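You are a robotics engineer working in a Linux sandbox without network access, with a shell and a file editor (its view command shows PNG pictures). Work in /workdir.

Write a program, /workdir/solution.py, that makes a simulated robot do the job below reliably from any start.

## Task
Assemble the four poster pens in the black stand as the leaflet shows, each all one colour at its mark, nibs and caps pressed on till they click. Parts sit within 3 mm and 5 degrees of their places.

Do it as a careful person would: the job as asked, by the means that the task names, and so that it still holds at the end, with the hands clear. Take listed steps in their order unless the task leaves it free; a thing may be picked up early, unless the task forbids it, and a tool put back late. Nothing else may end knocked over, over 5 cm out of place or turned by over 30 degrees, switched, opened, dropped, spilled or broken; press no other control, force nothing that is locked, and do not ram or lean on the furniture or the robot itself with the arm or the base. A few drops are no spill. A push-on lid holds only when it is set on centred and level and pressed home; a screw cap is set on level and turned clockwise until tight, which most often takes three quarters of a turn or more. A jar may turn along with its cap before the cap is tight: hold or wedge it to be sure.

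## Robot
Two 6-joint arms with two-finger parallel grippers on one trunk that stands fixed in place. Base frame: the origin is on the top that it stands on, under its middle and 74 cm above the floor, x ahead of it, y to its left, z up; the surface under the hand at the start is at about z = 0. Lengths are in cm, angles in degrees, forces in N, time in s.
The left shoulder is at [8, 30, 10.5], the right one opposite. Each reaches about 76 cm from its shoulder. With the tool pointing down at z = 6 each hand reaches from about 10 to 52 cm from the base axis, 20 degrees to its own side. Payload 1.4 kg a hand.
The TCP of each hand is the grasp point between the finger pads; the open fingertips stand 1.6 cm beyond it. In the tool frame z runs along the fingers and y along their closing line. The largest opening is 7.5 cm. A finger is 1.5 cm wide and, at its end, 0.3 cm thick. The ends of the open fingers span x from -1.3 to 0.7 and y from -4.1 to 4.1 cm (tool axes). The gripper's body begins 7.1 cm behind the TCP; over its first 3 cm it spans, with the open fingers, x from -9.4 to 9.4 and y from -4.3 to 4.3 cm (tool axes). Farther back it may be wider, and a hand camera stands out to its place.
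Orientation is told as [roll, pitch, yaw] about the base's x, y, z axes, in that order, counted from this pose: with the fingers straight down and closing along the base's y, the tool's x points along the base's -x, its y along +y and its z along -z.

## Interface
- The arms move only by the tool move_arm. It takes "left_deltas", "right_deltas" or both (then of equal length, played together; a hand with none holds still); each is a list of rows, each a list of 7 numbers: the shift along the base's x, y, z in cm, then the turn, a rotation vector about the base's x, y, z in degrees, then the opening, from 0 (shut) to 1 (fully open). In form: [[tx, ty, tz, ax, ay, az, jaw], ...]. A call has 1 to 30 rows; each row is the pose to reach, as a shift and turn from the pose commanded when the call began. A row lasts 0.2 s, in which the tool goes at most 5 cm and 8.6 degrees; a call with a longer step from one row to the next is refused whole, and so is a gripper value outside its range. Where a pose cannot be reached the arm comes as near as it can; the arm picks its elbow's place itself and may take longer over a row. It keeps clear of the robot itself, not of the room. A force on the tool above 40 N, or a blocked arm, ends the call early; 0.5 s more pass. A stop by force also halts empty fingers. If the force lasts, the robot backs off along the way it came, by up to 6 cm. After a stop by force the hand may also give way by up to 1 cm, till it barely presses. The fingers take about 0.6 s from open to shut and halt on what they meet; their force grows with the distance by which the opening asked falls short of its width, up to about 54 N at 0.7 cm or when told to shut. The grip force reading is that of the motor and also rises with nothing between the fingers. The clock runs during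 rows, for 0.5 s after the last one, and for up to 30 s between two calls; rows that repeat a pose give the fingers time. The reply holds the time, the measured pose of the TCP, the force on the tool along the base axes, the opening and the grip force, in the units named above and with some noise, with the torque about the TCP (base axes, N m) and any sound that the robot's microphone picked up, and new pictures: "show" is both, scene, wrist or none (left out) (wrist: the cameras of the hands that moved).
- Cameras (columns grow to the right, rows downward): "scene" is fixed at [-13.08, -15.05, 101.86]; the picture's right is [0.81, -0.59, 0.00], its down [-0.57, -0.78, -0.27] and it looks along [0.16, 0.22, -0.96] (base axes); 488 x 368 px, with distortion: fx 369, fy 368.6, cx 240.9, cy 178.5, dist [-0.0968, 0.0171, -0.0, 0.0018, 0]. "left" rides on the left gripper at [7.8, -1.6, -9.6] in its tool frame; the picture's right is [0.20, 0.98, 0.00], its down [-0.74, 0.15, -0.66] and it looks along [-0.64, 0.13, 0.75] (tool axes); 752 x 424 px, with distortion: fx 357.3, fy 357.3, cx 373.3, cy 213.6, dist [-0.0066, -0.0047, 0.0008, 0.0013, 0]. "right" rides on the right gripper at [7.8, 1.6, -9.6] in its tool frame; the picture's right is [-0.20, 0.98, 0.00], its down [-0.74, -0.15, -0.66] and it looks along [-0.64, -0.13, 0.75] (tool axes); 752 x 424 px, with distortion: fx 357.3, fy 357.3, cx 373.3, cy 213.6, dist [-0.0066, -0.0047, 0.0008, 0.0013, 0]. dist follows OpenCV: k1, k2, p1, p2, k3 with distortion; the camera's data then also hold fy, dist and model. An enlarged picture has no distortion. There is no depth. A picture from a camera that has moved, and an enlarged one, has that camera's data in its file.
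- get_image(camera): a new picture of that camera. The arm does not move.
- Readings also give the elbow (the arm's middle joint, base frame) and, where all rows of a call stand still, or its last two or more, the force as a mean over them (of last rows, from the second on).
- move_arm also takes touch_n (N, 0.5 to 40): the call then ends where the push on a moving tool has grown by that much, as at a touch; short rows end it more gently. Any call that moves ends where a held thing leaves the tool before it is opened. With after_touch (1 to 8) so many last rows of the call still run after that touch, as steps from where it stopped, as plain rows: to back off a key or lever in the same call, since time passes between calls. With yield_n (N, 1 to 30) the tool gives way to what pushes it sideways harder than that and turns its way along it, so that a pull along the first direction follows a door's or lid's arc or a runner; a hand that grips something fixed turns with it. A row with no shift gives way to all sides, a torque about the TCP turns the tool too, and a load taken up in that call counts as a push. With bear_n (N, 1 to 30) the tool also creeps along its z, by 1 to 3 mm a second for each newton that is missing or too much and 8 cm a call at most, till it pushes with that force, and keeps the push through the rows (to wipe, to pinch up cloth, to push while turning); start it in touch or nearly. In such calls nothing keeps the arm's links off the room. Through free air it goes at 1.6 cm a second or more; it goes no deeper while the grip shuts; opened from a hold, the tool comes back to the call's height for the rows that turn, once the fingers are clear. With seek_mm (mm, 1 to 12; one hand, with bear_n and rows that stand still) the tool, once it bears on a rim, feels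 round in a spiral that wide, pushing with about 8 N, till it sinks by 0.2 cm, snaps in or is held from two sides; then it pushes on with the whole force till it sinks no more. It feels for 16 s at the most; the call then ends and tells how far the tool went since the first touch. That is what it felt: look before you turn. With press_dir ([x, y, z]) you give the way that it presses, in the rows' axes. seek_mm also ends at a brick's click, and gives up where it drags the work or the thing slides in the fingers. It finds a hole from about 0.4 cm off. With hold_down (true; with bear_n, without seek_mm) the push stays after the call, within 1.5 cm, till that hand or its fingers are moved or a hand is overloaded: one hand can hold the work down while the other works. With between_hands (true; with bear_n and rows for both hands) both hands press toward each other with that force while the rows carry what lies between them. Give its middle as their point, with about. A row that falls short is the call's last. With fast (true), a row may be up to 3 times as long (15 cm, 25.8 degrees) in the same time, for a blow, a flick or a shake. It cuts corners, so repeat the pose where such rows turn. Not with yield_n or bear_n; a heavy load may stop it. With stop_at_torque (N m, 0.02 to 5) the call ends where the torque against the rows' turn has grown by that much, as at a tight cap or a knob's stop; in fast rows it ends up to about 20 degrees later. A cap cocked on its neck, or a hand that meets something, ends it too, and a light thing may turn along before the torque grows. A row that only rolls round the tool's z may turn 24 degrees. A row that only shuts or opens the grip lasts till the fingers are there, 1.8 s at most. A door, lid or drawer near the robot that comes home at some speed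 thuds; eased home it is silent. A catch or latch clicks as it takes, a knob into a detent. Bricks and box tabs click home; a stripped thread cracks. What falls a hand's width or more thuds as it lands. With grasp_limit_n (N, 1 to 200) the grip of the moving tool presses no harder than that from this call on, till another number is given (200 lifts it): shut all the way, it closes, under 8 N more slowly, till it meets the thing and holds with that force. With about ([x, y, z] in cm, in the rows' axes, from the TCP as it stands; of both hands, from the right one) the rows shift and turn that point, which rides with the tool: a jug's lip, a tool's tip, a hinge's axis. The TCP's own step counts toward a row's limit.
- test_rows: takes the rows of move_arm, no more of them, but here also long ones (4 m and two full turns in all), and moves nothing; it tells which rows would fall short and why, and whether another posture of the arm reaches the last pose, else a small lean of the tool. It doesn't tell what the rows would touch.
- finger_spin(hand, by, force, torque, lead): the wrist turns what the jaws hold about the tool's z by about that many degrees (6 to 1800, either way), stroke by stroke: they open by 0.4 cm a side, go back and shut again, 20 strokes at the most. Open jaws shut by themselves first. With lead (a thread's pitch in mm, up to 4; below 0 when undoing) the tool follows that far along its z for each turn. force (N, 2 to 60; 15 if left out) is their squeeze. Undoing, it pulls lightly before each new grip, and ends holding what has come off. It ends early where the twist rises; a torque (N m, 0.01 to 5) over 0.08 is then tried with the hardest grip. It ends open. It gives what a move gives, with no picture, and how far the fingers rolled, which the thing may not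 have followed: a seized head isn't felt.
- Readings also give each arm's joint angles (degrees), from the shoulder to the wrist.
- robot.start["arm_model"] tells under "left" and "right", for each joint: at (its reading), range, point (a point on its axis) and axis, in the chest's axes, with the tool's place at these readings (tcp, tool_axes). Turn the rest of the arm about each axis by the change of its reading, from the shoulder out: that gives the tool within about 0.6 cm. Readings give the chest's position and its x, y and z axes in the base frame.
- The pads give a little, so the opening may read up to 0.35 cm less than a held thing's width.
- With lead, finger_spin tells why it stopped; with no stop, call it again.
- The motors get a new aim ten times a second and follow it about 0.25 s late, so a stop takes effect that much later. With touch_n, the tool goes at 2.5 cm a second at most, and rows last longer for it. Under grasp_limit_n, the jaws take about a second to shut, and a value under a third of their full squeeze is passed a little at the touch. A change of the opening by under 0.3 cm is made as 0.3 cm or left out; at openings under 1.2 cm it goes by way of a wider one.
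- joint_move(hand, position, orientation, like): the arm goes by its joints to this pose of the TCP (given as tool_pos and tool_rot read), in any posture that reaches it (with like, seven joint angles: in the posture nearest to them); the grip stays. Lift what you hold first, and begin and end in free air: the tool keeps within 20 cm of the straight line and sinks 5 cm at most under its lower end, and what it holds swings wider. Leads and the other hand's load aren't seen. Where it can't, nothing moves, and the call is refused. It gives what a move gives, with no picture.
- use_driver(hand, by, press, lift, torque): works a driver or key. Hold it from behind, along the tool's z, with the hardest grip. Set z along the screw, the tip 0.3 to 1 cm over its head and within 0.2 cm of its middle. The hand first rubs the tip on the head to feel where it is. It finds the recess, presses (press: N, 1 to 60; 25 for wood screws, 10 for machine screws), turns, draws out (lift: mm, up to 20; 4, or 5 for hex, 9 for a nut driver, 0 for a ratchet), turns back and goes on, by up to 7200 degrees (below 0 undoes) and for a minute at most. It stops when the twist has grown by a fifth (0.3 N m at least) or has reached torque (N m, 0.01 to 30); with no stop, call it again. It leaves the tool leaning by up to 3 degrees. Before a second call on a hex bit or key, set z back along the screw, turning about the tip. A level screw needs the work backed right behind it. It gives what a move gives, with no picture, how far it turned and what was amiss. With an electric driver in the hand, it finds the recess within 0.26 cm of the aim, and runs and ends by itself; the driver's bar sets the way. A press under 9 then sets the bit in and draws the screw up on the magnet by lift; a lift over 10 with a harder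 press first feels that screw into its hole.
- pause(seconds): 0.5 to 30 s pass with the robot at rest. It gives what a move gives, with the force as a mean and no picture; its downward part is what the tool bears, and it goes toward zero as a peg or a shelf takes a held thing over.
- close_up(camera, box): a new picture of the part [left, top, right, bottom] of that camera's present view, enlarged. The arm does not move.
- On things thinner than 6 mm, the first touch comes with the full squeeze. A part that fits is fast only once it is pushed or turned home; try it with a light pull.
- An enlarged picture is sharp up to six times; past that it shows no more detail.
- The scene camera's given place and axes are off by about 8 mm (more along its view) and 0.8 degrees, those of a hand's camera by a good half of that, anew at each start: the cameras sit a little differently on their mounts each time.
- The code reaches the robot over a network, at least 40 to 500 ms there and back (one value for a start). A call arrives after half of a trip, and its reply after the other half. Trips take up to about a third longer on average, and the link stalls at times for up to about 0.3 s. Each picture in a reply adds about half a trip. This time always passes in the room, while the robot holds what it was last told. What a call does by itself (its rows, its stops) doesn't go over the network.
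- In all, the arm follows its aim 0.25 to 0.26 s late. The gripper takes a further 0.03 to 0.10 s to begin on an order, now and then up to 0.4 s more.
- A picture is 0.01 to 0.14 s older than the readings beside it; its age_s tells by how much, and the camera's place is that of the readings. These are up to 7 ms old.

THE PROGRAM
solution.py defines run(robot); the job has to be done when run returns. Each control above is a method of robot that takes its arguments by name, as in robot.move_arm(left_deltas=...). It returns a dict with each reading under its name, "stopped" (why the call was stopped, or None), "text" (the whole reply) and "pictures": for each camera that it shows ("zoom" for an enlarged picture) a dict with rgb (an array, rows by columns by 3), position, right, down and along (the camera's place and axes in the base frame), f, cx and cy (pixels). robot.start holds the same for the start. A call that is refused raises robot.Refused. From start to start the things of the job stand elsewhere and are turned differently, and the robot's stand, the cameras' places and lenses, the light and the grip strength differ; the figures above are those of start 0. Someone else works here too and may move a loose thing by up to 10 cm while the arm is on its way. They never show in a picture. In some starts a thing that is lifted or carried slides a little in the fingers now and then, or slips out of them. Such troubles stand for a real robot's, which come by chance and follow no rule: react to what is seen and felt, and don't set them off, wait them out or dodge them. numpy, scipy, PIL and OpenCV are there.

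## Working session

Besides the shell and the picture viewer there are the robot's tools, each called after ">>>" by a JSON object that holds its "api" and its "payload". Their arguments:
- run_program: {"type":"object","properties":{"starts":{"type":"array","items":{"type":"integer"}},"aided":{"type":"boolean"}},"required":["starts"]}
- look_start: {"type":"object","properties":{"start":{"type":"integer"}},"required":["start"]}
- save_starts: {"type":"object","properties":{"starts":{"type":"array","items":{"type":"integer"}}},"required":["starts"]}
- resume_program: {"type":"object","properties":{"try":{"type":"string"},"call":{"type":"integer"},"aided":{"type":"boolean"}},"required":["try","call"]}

Start 0 reads:
time_s: 0.0
left_tool_pos: [30.39, 29.76, 13.79]
left_tool_rot: [0.1, 0.8, 0.1]
left_ft_force: [0.0, 0.6, 0.0]
left_ft_torque: [-0.01, 0.02, 0.0]
left_gripper_width: 7.51
left_gripper_force: 0.0
left_joint angles: [0.5, 4.1, 0.0, 97.5, 79.1, 90.1, 0.5]
left_elbow: [9.89, 29.98, 36.8]
right_tool_pos: [39.66, -29.67, 12.22]
right_tool_rot: [0.3, 1.4, 0.1]
right_ft_force: [0.5, 0.2, 0.1]
right_ft_torque: [0.01, 0.02, -0.01]
right_gripper_width: 7.51
right_gripper_force: 0.0
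right_joint angles: [0.4, 25.8, 0.0, 73.7, 81.9, 89.7, 0.3]
right_elbow: [19.51, -29.91, 34.3]
chest position: [-0.01, 0.01, 10.51]
chest axes: [[1.0, 0.0, 0.0], [0.0, 1.0, 0.0], [0.0, 0.0, 1.0]]
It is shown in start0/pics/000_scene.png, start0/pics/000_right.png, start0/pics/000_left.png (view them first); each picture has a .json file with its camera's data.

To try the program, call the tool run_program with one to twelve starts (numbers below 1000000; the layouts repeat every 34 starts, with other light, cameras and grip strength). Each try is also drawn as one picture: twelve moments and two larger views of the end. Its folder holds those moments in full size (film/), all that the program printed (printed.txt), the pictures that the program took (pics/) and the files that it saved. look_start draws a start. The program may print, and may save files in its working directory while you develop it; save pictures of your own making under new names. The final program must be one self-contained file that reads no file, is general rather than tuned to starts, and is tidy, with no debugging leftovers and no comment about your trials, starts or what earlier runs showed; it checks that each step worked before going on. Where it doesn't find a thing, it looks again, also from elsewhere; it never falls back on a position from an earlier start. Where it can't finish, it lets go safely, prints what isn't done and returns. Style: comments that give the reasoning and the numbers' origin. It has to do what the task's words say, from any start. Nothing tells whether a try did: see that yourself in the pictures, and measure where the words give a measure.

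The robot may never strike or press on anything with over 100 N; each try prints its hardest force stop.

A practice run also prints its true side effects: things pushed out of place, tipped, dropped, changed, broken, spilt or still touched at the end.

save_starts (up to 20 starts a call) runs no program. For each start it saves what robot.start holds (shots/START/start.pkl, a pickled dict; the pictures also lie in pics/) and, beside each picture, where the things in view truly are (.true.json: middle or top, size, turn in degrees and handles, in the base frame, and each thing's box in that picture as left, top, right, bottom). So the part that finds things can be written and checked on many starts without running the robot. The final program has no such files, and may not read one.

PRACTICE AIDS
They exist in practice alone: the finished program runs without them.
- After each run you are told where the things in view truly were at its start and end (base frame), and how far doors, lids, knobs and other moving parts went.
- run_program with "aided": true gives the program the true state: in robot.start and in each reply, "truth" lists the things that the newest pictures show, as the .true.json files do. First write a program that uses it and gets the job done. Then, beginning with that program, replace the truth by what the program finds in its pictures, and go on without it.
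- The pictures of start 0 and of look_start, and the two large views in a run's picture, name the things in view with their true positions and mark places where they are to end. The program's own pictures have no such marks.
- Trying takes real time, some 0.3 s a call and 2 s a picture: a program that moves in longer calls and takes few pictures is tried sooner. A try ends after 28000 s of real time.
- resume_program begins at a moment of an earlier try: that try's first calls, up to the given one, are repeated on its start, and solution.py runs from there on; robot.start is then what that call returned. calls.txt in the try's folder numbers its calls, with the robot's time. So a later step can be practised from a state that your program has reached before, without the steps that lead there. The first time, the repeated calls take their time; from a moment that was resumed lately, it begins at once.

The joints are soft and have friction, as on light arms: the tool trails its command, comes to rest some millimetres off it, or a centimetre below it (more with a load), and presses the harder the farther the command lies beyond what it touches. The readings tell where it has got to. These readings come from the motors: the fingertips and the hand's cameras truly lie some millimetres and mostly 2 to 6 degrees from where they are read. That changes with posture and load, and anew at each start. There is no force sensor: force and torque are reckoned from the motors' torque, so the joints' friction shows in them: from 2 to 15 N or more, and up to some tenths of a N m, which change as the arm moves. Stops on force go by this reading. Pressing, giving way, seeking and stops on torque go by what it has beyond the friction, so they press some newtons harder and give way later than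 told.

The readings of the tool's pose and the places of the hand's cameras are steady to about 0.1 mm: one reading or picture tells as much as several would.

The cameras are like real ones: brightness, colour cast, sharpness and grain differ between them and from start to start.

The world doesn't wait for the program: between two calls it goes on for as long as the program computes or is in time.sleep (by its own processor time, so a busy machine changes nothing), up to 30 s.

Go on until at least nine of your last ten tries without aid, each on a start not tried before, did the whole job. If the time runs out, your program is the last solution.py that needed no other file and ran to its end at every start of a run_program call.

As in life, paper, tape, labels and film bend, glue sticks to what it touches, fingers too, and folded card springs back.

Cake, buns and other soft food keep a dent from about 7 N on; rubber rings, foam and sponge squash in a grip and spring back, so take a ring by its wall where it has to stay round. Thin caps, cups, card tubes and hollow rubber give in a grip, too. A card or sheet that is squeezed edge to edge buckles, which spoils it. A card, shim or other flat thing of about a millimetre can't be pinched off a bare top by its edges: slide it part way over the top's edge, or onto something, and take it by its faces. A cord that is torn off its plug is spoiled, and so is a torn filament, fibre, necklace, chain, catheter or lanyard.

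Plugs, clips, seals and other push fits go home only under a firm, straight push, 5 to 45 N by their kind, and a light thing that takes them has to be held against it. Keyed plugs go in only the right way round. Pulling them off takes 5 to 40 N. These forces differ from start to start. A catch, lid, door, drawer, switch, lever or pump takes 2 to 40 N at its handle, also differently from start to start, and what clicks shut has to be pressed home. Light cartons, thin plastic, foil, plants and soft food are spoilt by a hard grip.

```bash
cd /workdir; ls -laR . | head -50; cat start0/pics/*.json; nproc; free -g; python3 -V; pip list 2>/dev/null
```

```text
.:
total 16
drwxr-xr-x  4 agent agent 4096 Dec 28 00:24 .
drwxr-xr-x 22 root  root  4096 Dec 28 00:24 ..
drwxr-xr-x  2 agent agent 4096 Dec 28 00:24 pics
drwxr-xr-x  3 agent agent 4096 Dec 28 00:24 start0

./pics:
total 8
drwxr-xr-x 2 agent agent 4096 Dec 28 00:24 .
drwxr-xr-x 4 agent agent 4096 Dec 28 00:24 ..

./start0:
total 12
drwxr-xr-x 3 agent agent 4096 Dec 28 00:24 .
drwxr-xr-x 4 agent agent 4096 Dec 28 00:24 ..
drwxr-xr-x 2 agent agent 4096 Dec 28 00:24 pics

./start0/pics:
total 1000
drwxr-xr-x 2 agent agent   4096 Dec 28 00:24 .
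drwxr-xr-x 3 agent agent   4096 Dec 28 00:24 ..
-rw-r--r-- 1 agent agent    273 Jan  1  1970 000_left.json
-rw-r--r-- 1 agent agent 355457 Jan  1  1970 000_left.png
-rw-r--r-- 1 agent agent    277 Jan  1  1970 000_right.json
-rw-r--r-- 1 agent agent 322805 Jan  1  1970 000_right.png
-rw-r--r-- 1 agent agent    272 Jan  1  1970 000_scene.json
-rw-r--r-- 1 agent agent 322286 Jan  1  1970 000_scene.png
{"position": [22.83, 28.06, 23.54], "right": [-0.2055, 0.9787, 0.0026], "down": [0.7463, 0.155, 0.6473], "along": [0.6331, 0.1349, -0.7622], "f": 357.3, "cx": 373.3, "cy": 213.6, "fy": 357.3, "dist": [-0.0066, -0.0047, 0.0008, 0.0013, 0], "model": "radial", "age_s": 0.042}{"position": [32.05, -28.03, 22.01], "right": [0.1996, 0.9799, -0.0004], "down": [0.7548, -0.1535, 0.6378], "along": [0.6249, -0.1276, -0.7703], "f": 357.3, "cx": 373.3, "cy": 213.6, "fy": 357.3, "dist": [-0.0066, -0.0047, 0.0008, 0.0013, 0], "model": "radial", "age_s": 0.041}{"position": [-13.08, -15.05, 101.86], "right": [0.8058, -0.5922, 0.0], "down": [-0.5702, -0.7759, -0.27], "along": [0.1599, 0.2175, -0.9629], "f": 369.0, "cx": 240.9, "cy": 178.5, "fy": 368.6, "dist": [-0.0968, 0.0171, -0.0, 0.0018, 0], "model": "radial", "age_s": 0.049}2
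               total        used        free      shared  buff/cache   available
Mem:               3           0           3           0           0           3
Swap:              0           0           0
Python 3.13.15
```

View /workdir/start0/pics/000_scene.png

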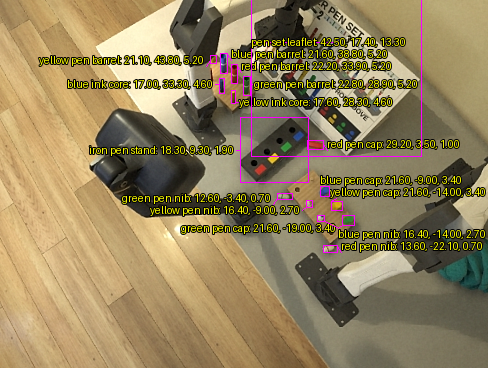

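View /workdir/start0/pics/000_right.png

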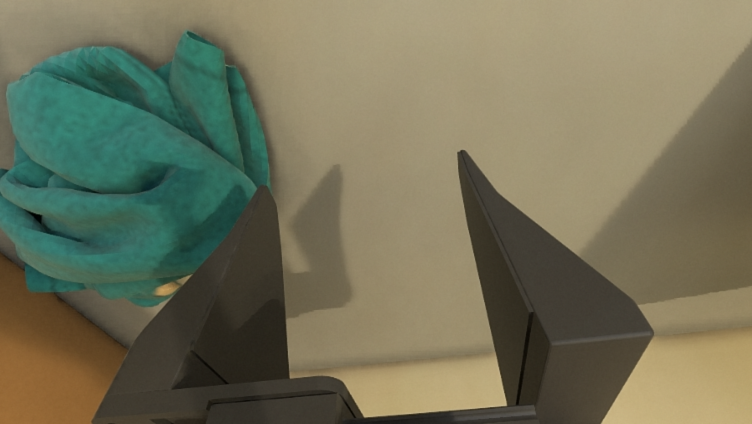

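View /workdir/start0/pics/000_left.png

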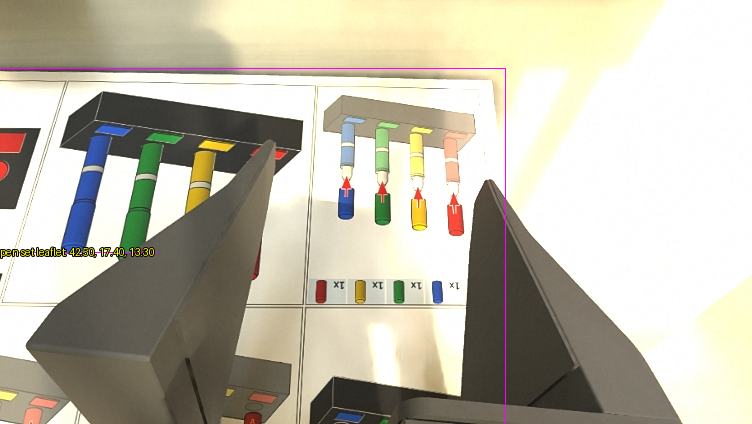

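>>> {"api": "save_starts", "payload": {"starts": [0,1,2,3,4,5,6,7,8,9,10,11,12,13,14,15,16]}}

```text
shots/0: start.pkl, pics/000_scene.true.json, pics/000_right.true.json, pics/000_left.true.json
shots/1: start.pkl, pics/000_scene.true.json, pics/000_right.true.json, pics/000_left.true.json
shots/2: start.pkl, pics/000_scene.true.json, pics/000_right.true.json, pics/000_left.true.json
shots/3: start.pkl, pics/000_scene.true.json, pics/000_right.true.json, pics/000_left.true.json
shots/4: start.pkl, pics/000_scene.true.json, pics/000_right.true.json, pics/000_left.true.json
shots/5: start.pkl, pics/000_scene.true.json, pics/000_right.true.json, pics/000_left.true.json
shots/6: start.pkl, pics/000_scene.true.json, pics/000_right.true.json, pics/000_left.true.json
shots/7: start.pkl, pics/000_scene.true.json, pics/000_right.true.json, pics/000_left.true.json
shots/8: start.pkl, pics/000_scene.true.json, pics/000_right.true.json, pics/000_left.true.json
shots/9: start.pkl, pics/000_scene.true.json, pics/000_right.true.json, pics/000_left.true.json
shots/10: start.pkl, pics/000_scene.true.json, pics/000_right.true.json, pics/000_left.true.json
shots/11: start.pkl, pics/000_scene.true.json, pics/000_right.true.json, pics/000_left.true.json
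shots/12: start.pkl, pics/000_scene.true.json, pics/000_right.true.json, pics/000_left.true.json
shots/13: start.pkl, pics/000_scene.true.json, pics/000_right.true.json, pics/000_left.true.json
shots/14: start.pkl, pics/000_scene.true.json, pics/000_right.true.json, pics/000_left.true.json
shots/15: start.pkl, pics/000_scene.true.json, pics/000_right.true.json, pics/000_left.true.json
shots/16: start.pkl, pics/000_scene.true.json, pics/000_right.true.json, pics/000_left.true.json
```

>>> {"api": "save_starts", "payload": {"starts": [17,18,19,20,21,22,23,24,25,26,27,28,29,30,31,32,33]}}

```text
shots/17: start.pkl, pics/000_scene.true.json, pics/000_right.true.json, pics/000_left.true.json
shots/18: start.pkl, pics/000_scene.true.json, pics/000_right.true.json, pics/000_left.true.json
shots/19: start.pkl, pics/000_scene.true.json, pics/000_right.true.json, pics/000_left.true.json
shots/20: start.pkl, pics/000_scene.true.json, pics/000_right.true.json, pics/000_left.true.json
shots/21: start.pkl, pics/000_scene.true.json, pics/000_right.true.json, pics/000_left.true.json
shots/22: start.pkl, pics/000_scene.true.json, pics/000_right.true.json, pics/000_left.true.json
shots/23: start.pkl, pics/000_scene.true.json, pics/000_right.true.json, pics/000_left.true.json
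shots/24: start.pkl, pics/000_scene.true.json, pics/000_right.true.json, pics/000_left.true.json
shots/25: start.pkl, pics/000_scene.true.json, pics/000_right.true.json, pics/000_left.true.json
shots/26: start.pkl, pics/000_scene.true.json, pics/000_right.true.json, pics/000_left.true.json
shots/27: start.pkl, pics/000_scene.true.json, pics/000_right.true.json, pics/000_left.true.json
shots/28: start.pkl, pics/000_scene.true.json, pics/000_right.true.json, pics/000_left.true.json
shots/29: start.pkl, pics/000_scene.true.json, pics/000_right.true.json, pics/000_left.true.json
shots/30: start.pkl, pics/000_scene.true.json, pics/000_right.true.json, pics/000_left.true.json
shots/31: start.pkl, pics/000_scene.true.json, pics/000_right.true.json, pics/000_left.true.json
shots/32: start.pkl, pics/000_scene.true.json, pics/000_right.true.json, pics/000_left.true.json
shots/33: start.pkl, pics/000_scene.true.json, pics/000_right.true.json, pics/000_left.true.json
```

```bash
cd /workdir; ls -R shots/0; cat shots/0/pics/000_scene.true.json; echo; python3 -c "
import pickle
d=pickle.load(open('shots/0/start.pkl','rb'))
for k,v in d.items():
    if k=='pictures':
        for c,p in v.items(): print(c,{a:(b if a!='rgb' else b.shape) for a,b in p.items()})
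    else: print(k,repr(v))
"; python3 -c "import numpy,scipy,cv2,PIL;print(numpy.__version__,scipy.__version__,cv2.__version__,PIL.__version__)"; python3 -c "import matplotlib"; which gcc g++ cc
```

```text
shots/0:
pics
start.pkl

shots/0/pics:
000_left.json
000_left.png
000_left.true.json
000_right.json
000_right.png
000_right.true.json
000_scene.json
000_scene.png
000_scene.true.json
{"time_s": 0.0, "things": [{"name": "iron pen stand", "centre": [18.3, 9.3, 1.9], "size": [20.0, 7.2, 3.8], "yaw": 6.0, "tilt": 0, "foot_top_z": [0.0, 3.8], "box": [240, 117, 308, 182]}, {"name": "red pen barrel", "centre": [22.2, 33.9, 5.2], "size": [1.8, 1.8, 9.2], "yaw": -84.0, "tilt": 0, "foot_top_z": [0.6, 9.8], "box": [231, 64, 237, 83]}, {"name": "yellow pen barrel", "centre": [21.1, 43.8, 5.2], "size": [1.8, 1.8, 9.2], "yaw": -84.0, "tilt": 0, "foot_top_z": [0.6, 9.8], "box": [210, 55, 216, 63]}, {"name": "yellow ink core", "centre": [17.6, 28.3, 4.6], "size": [1.2, 1.2, 7.9], "yaw": -84.0, "tilt": 0, "foot_top_z": [0.6, 8.5], "box": [231, 90, 235, 103]}, {"name": "green pen barrel", "centre": [22.8, 28.9, 5.2], "size": [1.8, 1.8, 9.2], "yaw": -84.0, "tilt": 0, "foot_top_z": [0.6, 9.8], "box": [243, 76, 250, 95]}, {"name": "blue pen barrel", "centre": [21.6, 38.8, 5.2], "size": [1.8, 1.8, 9.2], "yaw": -84.0, "tilt": 0, "foot_top_z": [0.6, 9.8], "box": [220, 53, 227, 73]}, {"name": "blue ink core", "centre": [17.0, 33.3, 4.6], "size": [1.2, 1.2, 7.9], "yaw": -84.0, "tilt": 0, "foot_top_z": [0.6, 8.5], "box": [219, 78, 224, 93]}, {"name": "red pen nib", "centre": [13.6, -22.1, 0.7], "size": [1.8, 1.8, 4.1], "yaw": -17.0, "tilt": 100, "foot_top_z": [-0.5, 2.0], "box": [323, 245, 337, 252]}, {"name": "red pen cap", "centre": [29.2, 3.5, 1.0], "size": [2.0, 2.0, 4.0], "yaw": 41.0, "tilt":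 90, "foot_top_z": [-0.1, 2.1], "box": [307, 140, 323, 149]}, {"name": "yellow pen nib", "centre": [16.4, -9.0, 2.7], "size": [1.8, 1.8, 4.1], "yaw": -90.0, "tilt": 0, "foot_top_z": [0.6, 4.7], "box": [306, 200, 312, 207]}, {"name": "yellow pen cap", "centre": [21.6, -14.0, 3.4], "size": [2.0, 2.0, 4.0], "yaw": -90.0, "tilt": 0, "foot_top_z": [1.4, 5.4], "box": [331, 201, 342, 210]}, {"name": "green pen nib", "centre": [12.6, -3.4, 0.7], "size": [1.8, 1.8, 4.1], "yaw": 5.0, "tilt": 99, "foot_top_z": [-0.7, 2.1], "box": [277, 193, 292, 199]}, {"name": "green pen cap", "centre": [21.6, -19.0, 3.4], "size": [2.0, 2.0, 4.0], "yaw": -90.0, "tilt": 0, "foot_top_z": [1.4, 5.4], "box": [342, 215, 354, 225]}, {"name": "blue pen nib", "centre": [16.4, -14.0, 2.7], "size": [1.8, 1.8, 4.1], "yaw": -90.0, "tilt": 0, "foot_top_z": [0.6, 4.7], "box": [317, 215, 324, 221]}, {"name": "blue pen cap", "centre": [21.6, -9.0, 3.4], "size": [2.0, 2.0, 4.0], "yaw": -90.0, "tilt": 0, "foot_top_z": [1.4, 5.4], "box": [320, 186, 329, 196]}, {"name": "pen set leaflet", "centre": [42.5, 17.4, 13.3], "size": [42.0, 19.3, 26.5], "yaw": -85.0, "tilt": 0, "foot_top_z": [0.0, 26.5], "box": [251, -3, 421, 156]}]}
stopped None
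text 'time_s: 0.0\nleft_tool_pos: [30.39, 29.76, 13.79]\nleft_tool_rot: [0.1, 0.8, 0.1]\nleft_ft_force: [0.0, 0.6, 0.0]\nleft_ft_torque: [-0.01, 0.02, 0.0]\nleft_gripper_width: 7.51\nleft_gripper_force: 0.0\nleft_joint angles: [0.5, 4.1, 0.0, 97.5, 79.1, 90.1, 0.5]\nleft_elbow: [9.89, 29.98, 36.8]\nright_tool_pos: [39.66, -29.67, 12.22]\nright_tool_rot: [0.3, 1.4, 0.1]\nright_ft_force: [0.5, 0.2, 0.1]\nright_ft_torque: [0.01, 0.02, -0.01]\nright_gripper_width: 7.51\nright_gripper_force: 0.0\nright_joint angles: [0.4, 25.8, 0.0, 73.7, 81.9, 89.7, 0.3]\nright_elbow: [19.51, -29.91, 34.3]\nchest position: [-0.01, 0.01, 10.51]\nchest axes: [[1.0, 0.0, 0.0], [0.0, 1.0, 0.0], [0.0, 0.0, 1.0]]'
time_s 0.0
left_tool_pos [30.39, 29.76, 13.79]
left_tool_rot [0.1, 0.8, 0.1]
left_ft_force [0.0, 0.6, 0.0]
left_ft_torque [-0.01, 0.02, 0.0]
left_gripper_width 7.51
left_gripper_force 0.0
left_joint angles [0.5, 4.1, 0.0, 97.5, 79.1, 90.1, 0.5]
left_elbow [9.89, 29.98, 36.8]
right_tool_pos [39.66, -29.67, 12.22]
right_tool_rot [0.3, 1.4, 0.1]
right_ft_force [0.5, 0.2, 0.1]
right_ft_torque [0.01, 0.02, -0.01]
right_gripper_width 7.51
right_gripper_force 0.0
right_joint angles [0.4, 25.8, 0.0, 73.7, 81.9, 89.7, 0.3]
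right_elbow [19.51, -29.91, 34.3]
chest position [-0.01, 0.01, 10.51]
chest axes [[1.0, 0.0, 0.0], [0.0, 1.0, 0.0], [0.0, 0.0, 1.0]]
scene {'position': array([-13.08, -15.05, 101.86]), 'right': array([ 0.8058, -0.5922,  0.    ]), 'down': array([-0.5702, -0.7759, -0.27  ]), 'along': array([ 0.1599,  0.2175, -0.9629]), 'f': 369.0, 'cx': 240.9, 'cy': 178.5, 'fy': 368.6, 'dist': array([-0.0968,  0.0171, -0.    ,  0.0018,  0.    ]), 'model': 'radial', 'age_s': 0.049, 'rgb': (368, 488, 3)}
right {'position': array([ 32.05, -28.03,  22.01]), 'right': array([ 1.996e-01,  9.799e-01, -4.000e-04]), 'down': array([ 0.7548, -0.1535,  0.6378]), 'along': array([ 0.6249, -0.1276, -0.7703]), 'f': 357.3, 'cx': 373.3, 'cy': 213.6, 'fy': 357.3, 'dist': array([-0.0066, -0.0047,  0.0008,  0.0013,  0.    ]), 'model': 'radial', 'age_s': 0.041, 'rgb': (424, 752, 3)}
left {'position': array([22.83, 28.06, 23.54]), 'right': array([-0.2055,  0.9787,  0.0026]), 'down': array([0.7463, 0.155 , 0.6473]), 'along': array([ 0.6331,  0.1349, -0.7622]), 'f': 357.3, 'cx': 373.3, 'cy': 213.6, 'fy': 357.3, 'dist': array([-0.0066, -0.0047,  0.0008,  0.0013,  0.    ]), 'model': 'radial', 'age_s': 0.042, 'rgb': (424, 752, 3)}
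arm_model {'left': {'at': [0.48, 4.15, 0.0, 97.52, 79.09, 90.05, 0.54], 'range': [[-148.0, 173.0], [-88.0, 118.0], [0.0, 0.0], [2.0, 175.0], [-88.0, 88.0], [2.0, 178.0], [-118.0, 118.0]], 'point': [[6.0, 30.0, -4.09], [8.0, 29.98, 0.0], [8.0, 29.98, 0.0], [9.91, 29.96, 26.33], [35.12, 29.76, 27.25], [38.97, 29.73, 19.8], [34.97, 29.76, 16.33]], 'axis': [[0.0, 0.0, -1.0], [0.0083, 1.0, 0.0], [0.0, 0.0, 0.0], [0.0083, 1.0, 0.0], [0.0083, 1.0, 0.0], [0.9999, -0.0083, -0.0133], [0.0133, -0.001, 0.9999]], 'slides': [False, False, False, False, False, False, False], 'tcp': [30.4, 29.77, 3.28], 'tool_axes': [[-0.9999, -0.0011, 0.0133], [-0.0011, 1.0, 0.001], [-0.0133, 0.001, -0.9999]]}, 'right': {'at': [0.37, 25.84, 0.0, 73.68, 81.91, 89.67, 0.26], 'range': [[-148.0, 173.0], [-88.0, 118.0], [0.0, 0.0], [2.0, 175.0], [-88.0, 88.0], [2.0, 178.0], [-118.0, 118.0]], 'point': [[6.0, -30.0, -4.09], [8.0, -29.98, 0.0], [8.0, -29.98, 0.0], [19.51, -29.91, 23.76], [44.66, -29.75, 25.63], [48.43, -29.73, 18.13], [44.39, -29.73, 14.7]], 'axis': [[0.0, 0.0, 1.0], [-0.0065, 1.0, 0.0], [0.0, 0.0, 0.0], [-0.0065, 1.0, 0.0], [-0.0065, 1.0, 0.0], [-0.9997, -0.0065, 0.0249], [-0.025, 0.0056, -0.9997]], 'slides': [False, False, False, False, False, False, False], 'tcp': [39.66, -29.67, 1.72], 'tool_axes': [[-0.9997, -0.0019, 0.025], [-0.0017, 1.0, 0.0056], [-0.025, 0.0056, -0.9997]]}}
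2.3.5 1.16.1 4.12.0 12.3.0Traceback (most recent call last):
  File "<string>", line 1, in <module>
    import matplotlib
ModuleNotFoundError: No module named 'matplotlib'
which: no gcc in (/usr/local/sbin:/usr/local/bin:/usr/sbin:/usr/bin:/sbin:/bin)
which: no g++ in (/usr/local/sbin:/usr/local/bin:/usr/sbin:/usr/bin:/sbin:/bin)
which: no cc in (/usr/local/sbin:/usr/local/bin:/usr/sbin:/usr/bin:/sbin:/bin)
```

```bash
cd /workdir; mkdir -p tmp; cat > tmp/mont.py <<'E'
import sys,cv2,numpy as np
def mont(files,cols,scale=1,out='tmp/m.png',crop=None,labels=None):
    ims=[]
    for i,f in enumerate(files):
        im=cv2.imread(f) if isinstance(f,str) else f
        if crop: im=im[crop[1]:crop[3],crop[0]:crop[2]]
        im=cv2.resize(im,None,fx=scale,fy=scale,interpolation=cv2.INTER_CUBIC if scale>1 else cv2.INTER_AREA)
        if labels: cv2.putText(im,str(labels[i]),(3,14),0,0.5,(255,0,255),1)
        ims.append(im)
    h=max(i.shape[0] for i in ims);w=max(i.shape[1] for i in ims)
    rows=(len(ims)+cols-1)//cols
    M=np.zeros((rows*h,cols*w,3),np.uint8)
    for k,im in enumerate(ims):
        M[k//cols*h:k//cols*h+im.shape[0],k%cols*w:k%cols*w+im.shape[1]]=im
    cv2.imwrite(out,M)
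E
python3 -c "
import sys;sys.path.insert(0,'tmp')
from mont import *
mont([f'shots/{i}/pics/000_scene.png' for i in range(12)],4,1,'tmp/m1.png',labels=list(range(12)))
mont([f'shots/{i}/pics/000_scene.png' for i in range(12,24)],4,1,'tmp/m2.png',labels=list(range(12,24)))
mont([f'shots/{i}/pics/000_scene.png' for i in range(24,34)],4,1,'tmp/m3.png',labels=list(range(24,34)))
"
python3 -c "
import json
for i in range(34):
    T={}
    for c in ['scene','left','right']:
        for t in json.load(open(f'shots/{i}/pics/000_{c}.true.json'))['things']: T[t['name']]=t
    print(i, json.load(open(f'shots/{i}/pics/000_scene.json'))['position'])
    print('   ','; '.join(f\"{k.replace(' pen','')} {t['centre']} y{t['yaw']:.0f}\"+(f\" T{t['tilt']}\" if t['tilt'] else '') for k,t in T.items())) if i<10 else None
"
```

```text
0 [-13.08, -15.05, 101.86]
    iron stand [18.3, 9.3, 1.9] y6; red barrel [22.2, 33.9, 5.2] y-84; yellow barrel [21.1, 43.8, 5.2] y-84; yellow ink core [17.6, 28.3, 4.6] y-84; green barrel [22.8, 28.9, 5.2] y-84; blue barrel [21.6, 38.8, 5.2] y-84; blue ink core [17.0, 33.3, 4.6] y-84; red nib [13.6, -22.1, 0.7] y-17 T100; red cap [29.2, 3.5, 1.0] y41 T90; yellow nib [16.4, -9.0, 2.7] y-90; yellow cap [21.6, -14.0, 3.4] y-90; green nib [12.6, -3.4, 0.7] y5 T99; green cap [21.6, -19.0, 3.4] y-90; blue nib [16.4, -14.0, 2.7] y-90; blue cap [21.6, -9.0, 3.4] y-90; pen set leaflet [42.5, 17.4, 13.3] y-85
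1 [-18.69, -29.28, 90.91]
    iron stand [21.7, 10.8, 1.9] y-40; red barrel [21.6, 33.0, 5.2] y-90; yellow barrel [21.6, 43.0, 5.2] y-90; yellow ink core [16.4, 28.0, 4.6] y-90; green barrel [21.6, 28.0, 5.2] y-90; blue barrel [21.6, 38.0, 5.2] y-90; blue ink core [16.4, 33.0, 4.6] y-90; red nib [19.1, -24.0, 0.7] y-43 T100; red cap [22.8, -3.8, 3.4] y-91; yellow nib [17.4, -8.7, 2.7] y-91; yellow cap [22.5, -13.8, 3.4] y-91; green nib [13.5, -2.9, 0.7] y67 T100; green cap [31.8, -20.4, 1.0] y1 T90; blue nib [12.0, -14.9, 0.7] y-140 T99; blue cap [24.0, -9.6, 2.4] y122 T90; barrel rack [19.0, 35.5, 1.2] y-90
2 [-73.83, 90.84, 71.14]
    iron stand [14.3, 14.6, 1.9] y-174; red barrel [21.6, 43.0, 5.2] y-90; red ink core [16.4, 48.0, 4.6] y-90; yellow barrel [21.6, 53.0, 5.2] y-90; yellow ink core [16.4, 38.0, 4.6] y-90; green barrel [21.6, 38.0, 5.2] y-90; green ink core [16.4, 53.0, 4.6] y-90; blue barrel [21.6, 48.0, 5.2] y-90; blue ink core [16.4, 43.0, 4.6] y-90; red nib [16.7, -9.1, 2.7] y-90; yellow nib [16.7, 0.9, 2.7] y-90; yellow cap [21.9, -4.2, 3.4] y-90; green nib [11.8, 4.4, 0.7] y165 T99; green cap [24.1, -14.1, 1.0] y-107 T89; blue nib [16.7, -4.1, 2.7] y-90; blue cap [27.1, -0.7, 1.0] y3 T90
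3 [-31.42, 84.56, 121.82]
    iron stand [19.9, 14.6, 1.9] y-177; red barrel [21.6, 43.0, 5.2] y-90; red ink core [16.4, 48.0, 4.6] y-90; yellow barrel [21.6, 53.0, 5.2] y-90; yellow ink core [16.4, 38.0, 4.6] y-90; green barrel [21.6, 38.0, 5.2] y-90; green ink core [16.4, 53.0, 4.6] y-90; blue barrel [21.6, 48.0, 5.2] y-90; blue ink core [16.4, 43.0, 4.6] y-90; red nib [15.3, -12.2, 0.7] y-121 T99; yellow nib [16.4, 1.0, 2.7] y-90; yellow cap [21.6, -4.0, 3.4] y-90; green nib [11.9, 7.3, 0.7] y-45 T99; green cap [26.4, -10.4, 1.0] y-29 T90; blue nib [12.7, -5.2, 0.7] y-137 T100; blue cap [21.6, 1.0, 3.4] y-90
4 [-44.32, 63.19, 52.02]
    iron stand [24.0, 11.9, 1.9] y79; red barrel [21.6, 33.0, 5.2] y-90; red ink core [16.4, 38.0, 4.6] y-90; yellow barrel [21.6, 43.0, 5.2] y-90; green barrel [21.6, 28.0, 5.2] y-90; green ink core [16.4, 43.0, 4.6] y-90; blue barrel [21.6, 38.0, 5.2] y-90; blue ink core [16.4, 33.0, 4.6] y-90; red nib [16.4, -19.0, 2.7] y-90; red cap [21.6, -4.0, 3.4] y-90; yellow nib [16.4, -9.0, 2.7] y-90; yellow cap [21.6, -14.0, 3.4] y-90; green nib [16.4, -4.0, 2.7] y-90; green cap [23.6, -23.2, 1.0] y-96 T90; blue cap [21.6, -9.0, 3.4] y-90; barrel rack [19.0, 35.5, 1.2] y-90
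5 [-57.61, 66.72, 49.83]
    iron stand [17.9, 23.0, 1.9] y-105; red barrel [21.6, 43.0, 5.2] y-90; red ink core [16.4, 48.0, 4.6] y-90; yellow barrel [21.6, 53.0, 5.2] y-90; yellow ink core [16.4, 38.0, 4.6] y-90; green barrel [21.6, 38.0, 5.2] y-90; green ink core [16.4, 53.0, 4.6] y-90; blue barrel [21.6, 48.0, 5.2] y-90; blue ink core [16.4, 43.0, 4.6] y-90; red cap [21.6, 6.0, 3.4] y-90; yellow nib [16.4, 1.0, 2.7] y-90; yellow cap [29.4, -6.4, 1.0] y166 T90; green nib [16.4, 6.0, 2.7] y-90; green cap [18.9, -13.7, 1.0] y-96 T90; blue nib [12.9, -3.8, 0.7] y135 T99; blue cap [21.6, 1.0, 3.4] y-90
6 [-34.72, 114.18, 55.61]
    iron stand [21.2, 10.5, 1.9] y-51; red barrel [22.4, 33.4, 5.2] y-86; red ink core [16.9, 38.0, 4.6] y-86; yellow barrel [21.7, 43.3, 5.2] y-86; yellow ink core [17.6, 28.0, 4.6] y-86; green barrel [22.8, 28.4, 5.2] y-86; green ink core [16.6, 43.0, 4.6] y-86; blue barrel [22.1, 38.4, 5.2] y-86; blue ink core [17.3, 33.0, 4.6] y-86; red nib [16.4, -19.0, 2.7] y-90; red cap [32.5, -4.1, 1.0] y-178 T90; yellow nib [16.4, -9.0, 2.7] y-90; yellow cap [23.4, -14.7, 2.4] y102 T93; green nib [12.8, -1.4, 0.7] y132 T99; green cap [25.8, -22.7, 1.0] y-86 T90; blue nib [16.4, -14.0, 2.7] y-90
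7 [-55.34, 151.81, 50.21]
    iron stand [17.3, 12.3, 1.9] y25; red barrel [22.1, 33.8, 5.2] y-84; red ink core [16.4, 38.2, 4.6] y-84; yellow barrel [21.1, 43.7, 5.2] y-84; yellow ink core [17.4, 28.3, 4.6] y-84; green barrel [22.6, 28.8, 5.2] y-84; green ink core [15.9, 43.2, 4.6] y-84; blue barrel [21.6, 38.7, 5.2] y-84; blue ink core [16.9, 33.2, 4.6] y-84; red nib [16.4, -19.0, 2.7] y-90; yellow nib [16.4, -9.0, 2.7] y-90; yellow cap [21.6, -14.0, 3.4] y-90; green cap [21.6, -19.0, 3.4] y-90; blue nib [16.4, -14.0, 2.7] y-90; blue cap [19.9, -6.6, 2.4] y-139 T90; barrel rack [19.2, 36.0, 1.2] y-84
8 [-31.12, -64.1, 49.94]
    iron stand [21.4, 13.2, 1.9] y-43; red barrel [22.1, 33.4, 5.2] y-87; red ink core [16.6, 38.1, 4.6] y-87; yellow barrel [21.5, 43.4, 5.2] y-87; yellow ink core [17.2, 28.1, 4.6] y-87; green barrel [22.4, 28.4, 5.2] y-87; blue barrel [21.8, 38.4, 5.2] y-87; blue ink core [16.9, 33.1, 4.6] y-87; red cap [20.3, 3.3, 1.0] y-64 T90; yellow nib [13.1, -8.6, 0.7] y139 T99; yellow cap [21.6, -14.0, 3.4] y-90; green nib [13.3, -2.5, 0.7] y-69 T100; green cap [20.6, -24.6, 1.0] y-123 T90; blue nib [16.4, -14.0, 2.7] y-90; blue cap [21.6, -9.0, 3.4] y-90; barrel rack [19.4, 35.7, 1.2] y-87
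9 [-15.72, 156.09, 40.26]
    iron stand [17.7, 47.2, 1.9] y3; red barrel [21.6, 63.0, 5.2] y-90; red ink core [16.4, 68.0, 4.6] y-90; yellow barrel [21.6, 73.0, 5.2] y-90; yellow ink core [16.4, 58.0, 4.6] y-90; green barrel [21.6, 58.0, 5.2] y-90; green ink core [16.4, 73.0, 4.6] y-90; blue barrel [21.6, 68.0, 5.2] y-90; blue ink core [16.4, 63.0, 4.6] y-90; red nib [16.4, 11.0, 2.7] y-90; red cap [23.6, 27.7, 2.4] y143 T89; yellow nib [13.0, 22.3, 1.3] y172 T71; yellow cap [23.5, 16.2, 2.4] y137 T92; green nib [17.5, 29.3, 0.7] y-4 T100; green cap [25.7, 5.8, 1.0] y88 T90; blue cap [20.6, 22.8, 2.4] y-37 T90
10 [-38.89, 89.35, 149.23]
11 [-11.69, -12.01, 101.16]
12 [-43.35, 68.29, 51.34]
13 [-20.85, -53.39, 71.65]
14 [12.38, 97.62, 31.41]
15 [-44.41, 69.47, 46.39]
16 [-82.45, 153.21, 55.83]
17 [-20.72, -37.18, 89.39]
18 [-18.28, 6.88, 113.69]
19 [-31.13, -60.14, 52.24]
20 [-33.39, 73.75, 51.6]
21 [-10.28, 4.74, 62.18]
22 [-10.3, 1.77, 60.94]
23 [-34.54, -57.46, 52.72]
24 [-32.56, 117.17, 52.55]
25 [-69.23, 87.33, 59.1]
26 [-27.06, 34.05, 133.52]
27 [-9.8, 4.99, 62.77]
28 [-92.62, 124.55, 60.28]
29 [-24.89, 113.89, 64.7]
30 [-54.56, 141.88, 81.88]
31 [-32.98, -61.33, 51.2]
32 [-43.27, 69.99, 47.9]
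33 [-32.03, -57.91, 57.79]
```

View /workdir/tmp/m1.png

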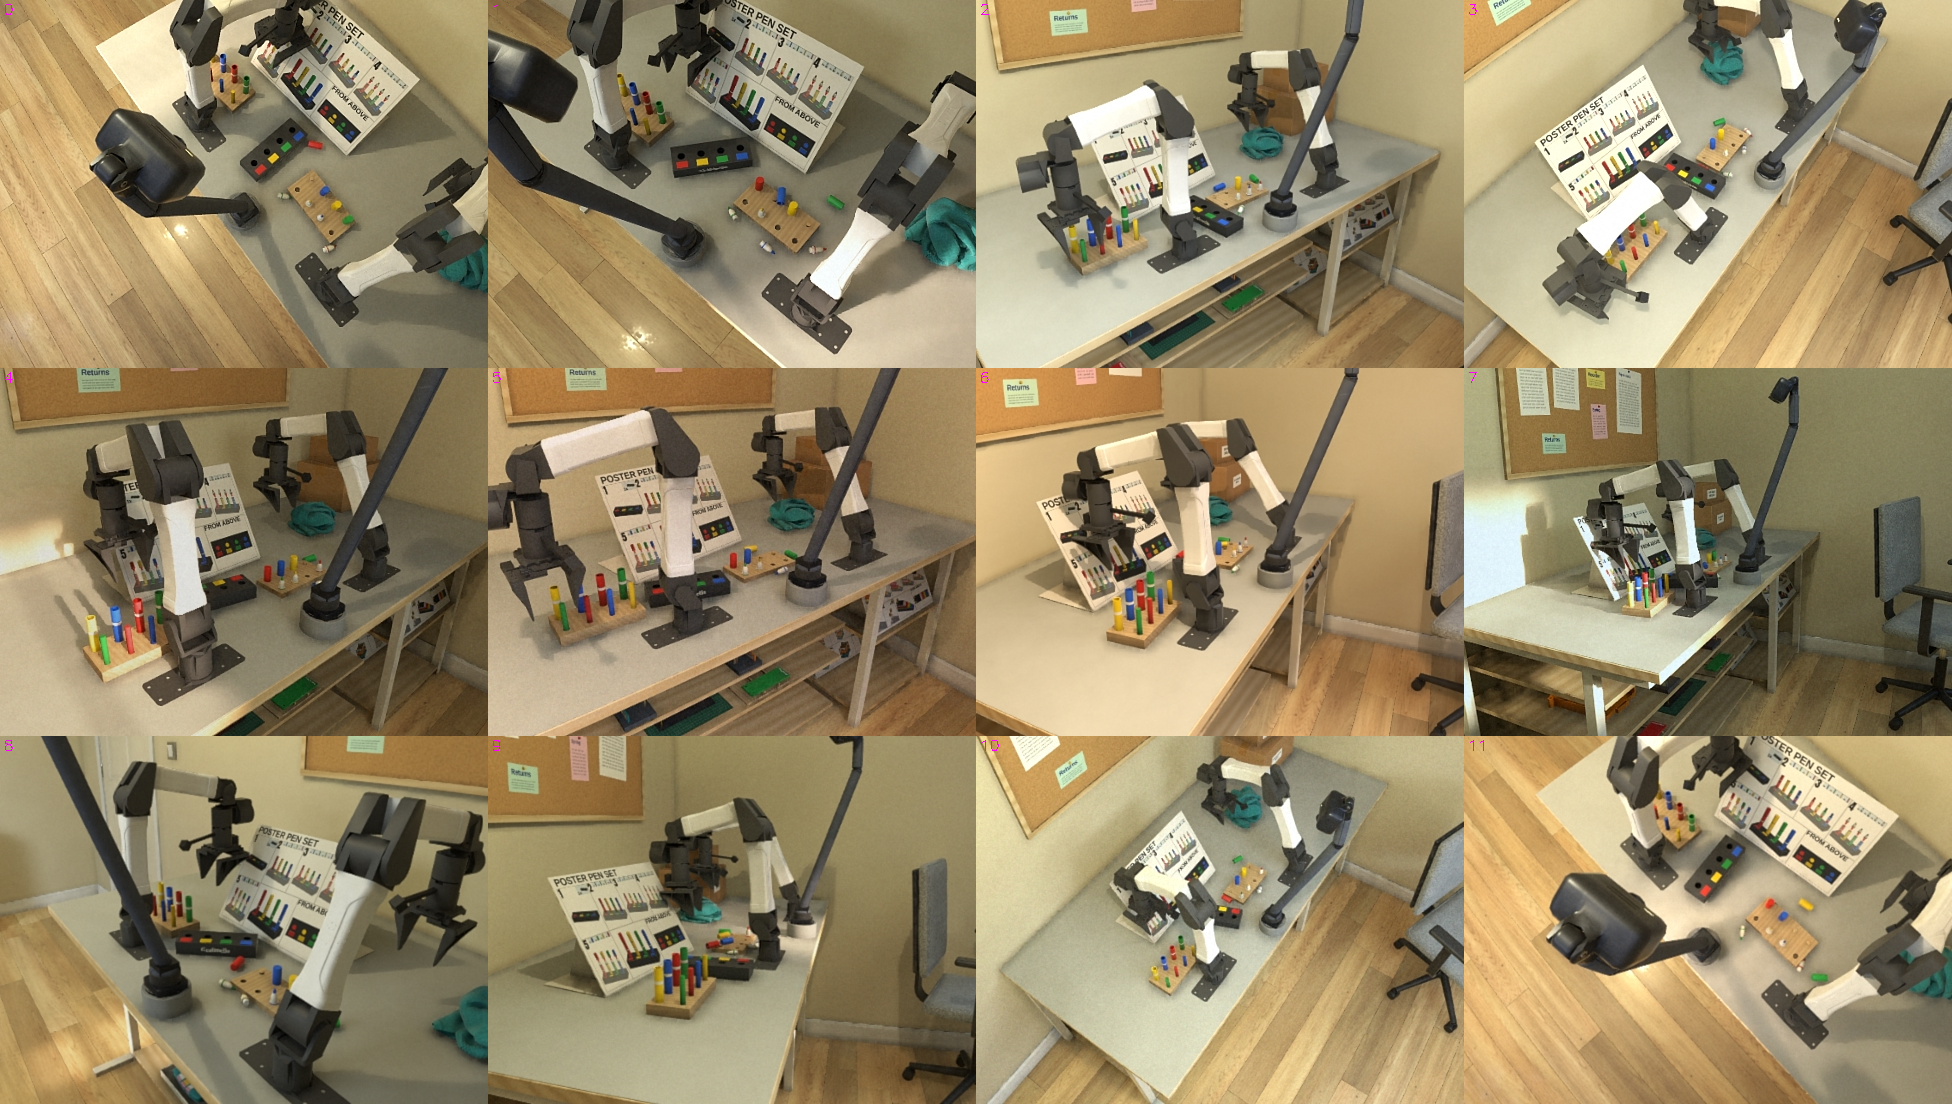

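View /workdir/tmp/m2.png

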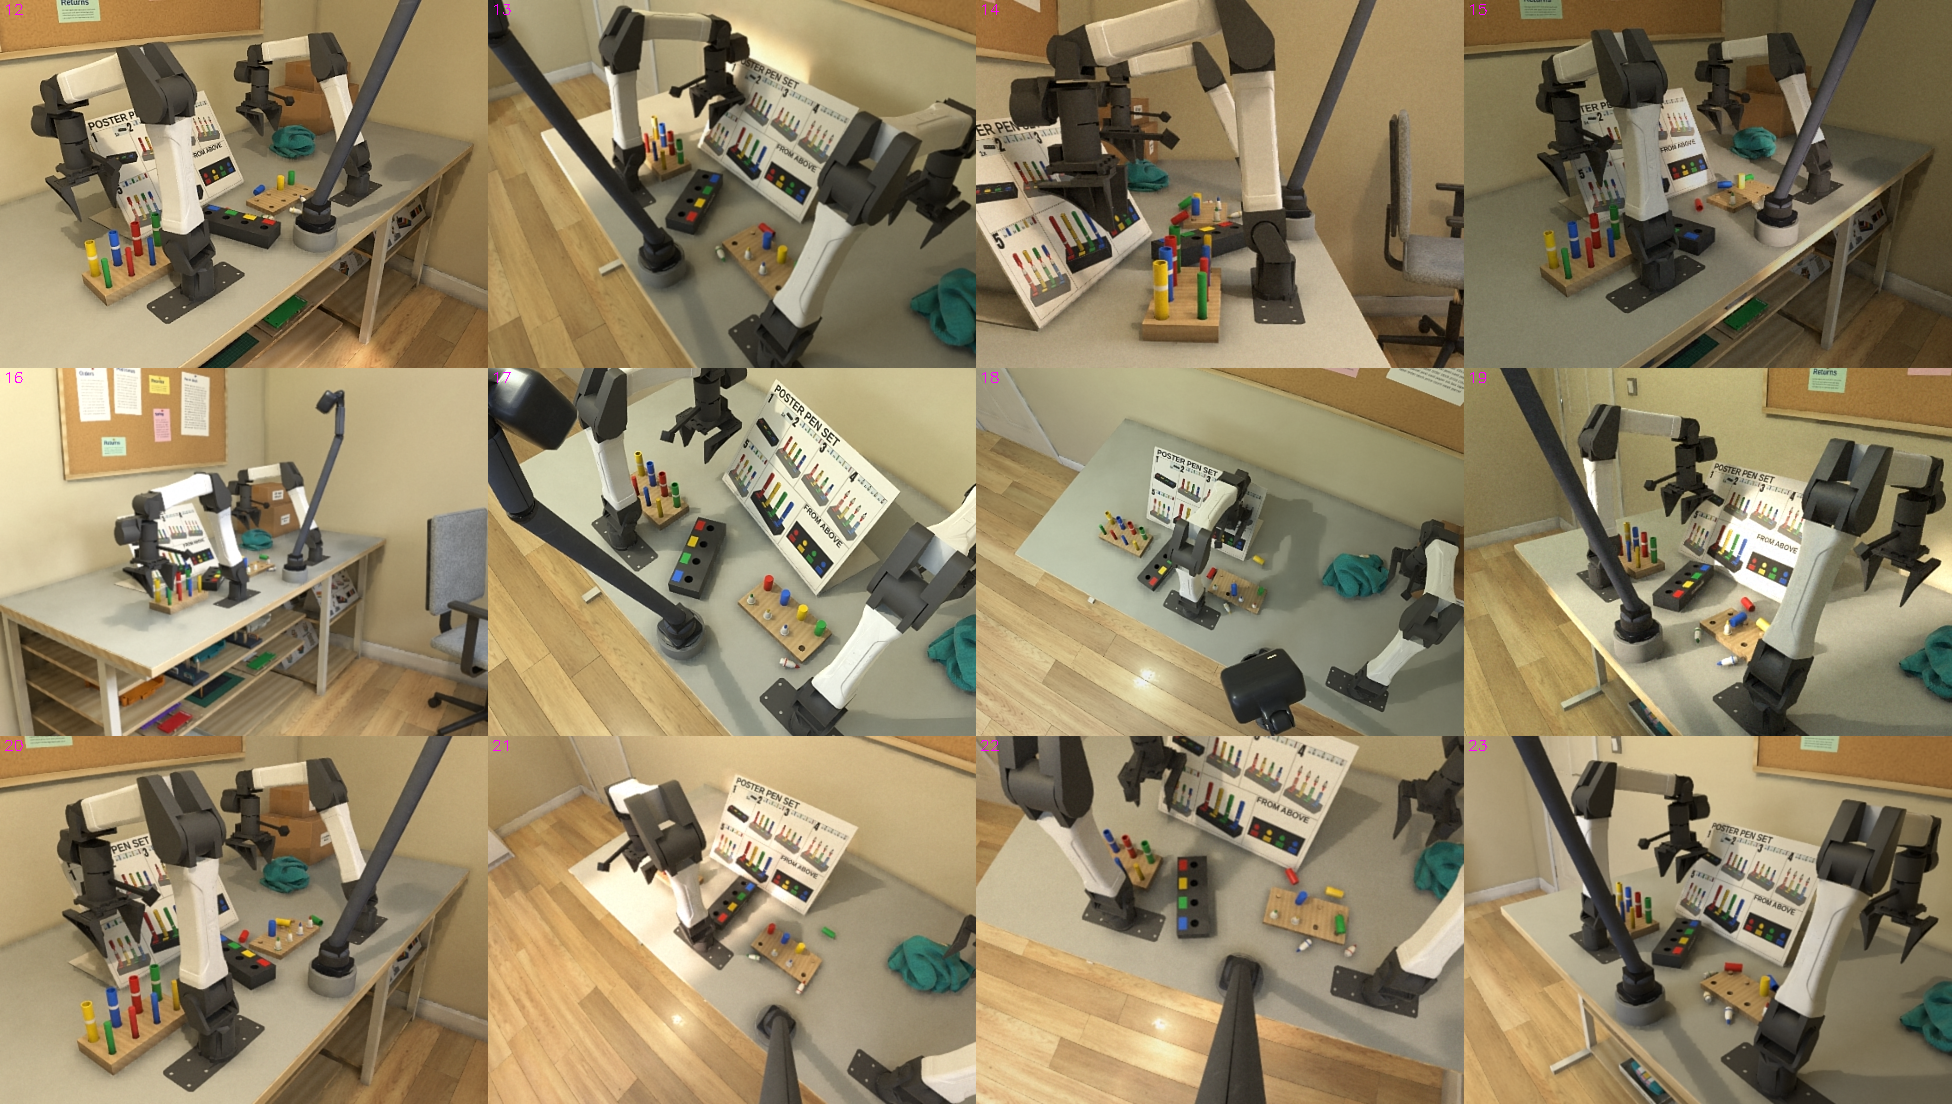

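```bash
cd /workdir; python3 -c "
import json,pickle
for i in range(34):
    T={}
    for c in ['scene','left','right']:
        for t in json.load(open(f'shots/{i}/pics/000_{c}.true.json'))['things']: T[t['name']]=t
    d=pickle.load(open(f'shots/{i}/start.pkl','rb'))
    def s(n):
        t=T.get(n)
        if not t: return '-'
        return f\"{t['centre'][0]:.0f},{t['centre'][1]:.0f} y{t['yaw']:.0f}\"
    loose=[f\"{k[0]}{k.split()[-1]}({t['centre'][0]:.0f},{t['centre'][1]:.0f},{t['centre'][2]:.1f} T{t['tilt']})\" for k,t in T.items() if t['tilt']>3]
    print(i,'L',[round(x) for x in d['left_tool_pos']],round(d['left_tool_rot'][2]),'R',[round(x) for x in d['right_tool_pos']],'stand',s('iron pen stand'),'leaf',s('pen set leaflet'),'redbar',s('red pen barrel'),' '.join(loose), [k for k in T if 'pen ' not in k and 'core' not in k])
"
```

```text
0 L [30, 30, 14] 0 R [40, -30, 12] stand 18,9 y6 leaf 42,17 y-85 redbar 22,34 y-84 rnib(14,-22,0.7 T100) rcap(29,4,1.0 T90) gnib(13,-3,0.7 T99) []
1 L [31, 30, 12] 0 R [40, -30, 12] stand 22,11 y-40 leaf - redbar 22,33 y-90 rnib(19,-24,0.7 T100) gnib(14,-3,0.7 T100) gcap(32,-20,1.0 T90) bnib(12,-15,0.7 T99) bcap(24,-10,2.4 T90) ['barrel rack']
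2 L [8, 57, 13] 0 R [40, -30, 12] stand 14,15 y-174 leaf - redbar 22,43 y-90 gnib(12,4,0.7 T99) gcap(24,-14,1.0 T89) bcap(27,-1,1.0 T90) []
3 L [9, 64, 13] 0 R [40, -30, 12] stand 20,15 y-177 leaf - redbar 22,43 y-90 rnib(15,-12,0.7 T99) gnib(12,7,0.7 T99) gcap(26,-10,1.0 T90) bnib(13,-5,0.7 T100) []
4 L [31, 30, 12] 0 R [40, -30, 12] stand 24,12 y79 leaf - redbar 22,33 y-90 gcap(24,-23,1.0 T90) ['barrel rack']
5 L [9, 55, 13] 0 R [40, -30, 12] stand 18,23 y-105 leaf - redbar 22,43 y-90 ycap(29,-6,1.0 T90) gcap(19,-14,1.0 T90) bnib(13,-4,0.7 T99) []
6 L [30, 30, 13] 0 R [42, -30, 13] stand 21,10 y-51 leaf - redbar 22,33 y-86 rcap(32,-4,1.0 T90) ycap(23,-15,2.4 T93) gnib(13,-1,0.7 T99) gcap(26,-23,1.0 T90) []
7 L [31, 30, 12] 0 R [40, -30, 12] stand 17,12 y25 leaf - redbar 22,34 y-84 bcap(20,-7,2.4 T90) ['barrel rack']
8 L [30, 30, 14] 0 R [40, -30, 12] stand 21,13 y-43 leaf - redbar 22,33 y-87 rcap(20,3,1.0 T90) ynib(13,-9,0.7 T99) gnib(13,-2,0.7 T100) gcap(21,-25,1.0 T90) ['barrel rack']
9 L [30, 24, 12] 0 R [40, -30, 12] stand 18,47 y3 leaf - redbar 22,63 y-90 rcap(24,28,2.4 T89) ynib(13,22,1.3 T71) ycap(24,16,2.4 T92) gnib(18,29,0.7 T100) gcap(26,6,1.0 T90) bcap(21,23,2.4 T90) []Traceback (most recent call last):
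  File "<string>", line 12, in <module>
    loose=[f"{k[0]}{k.split()[-1]}({t['centre'][0]:.0f},{t['centre'][1]:.0f},{t['centre'][2]:.1f} T{t['tilt']})" for k,t in T.items() if t['tilt']>3]
                                                                                                                                         ~^^^^^^^^
KeyError: 'tilt'
```

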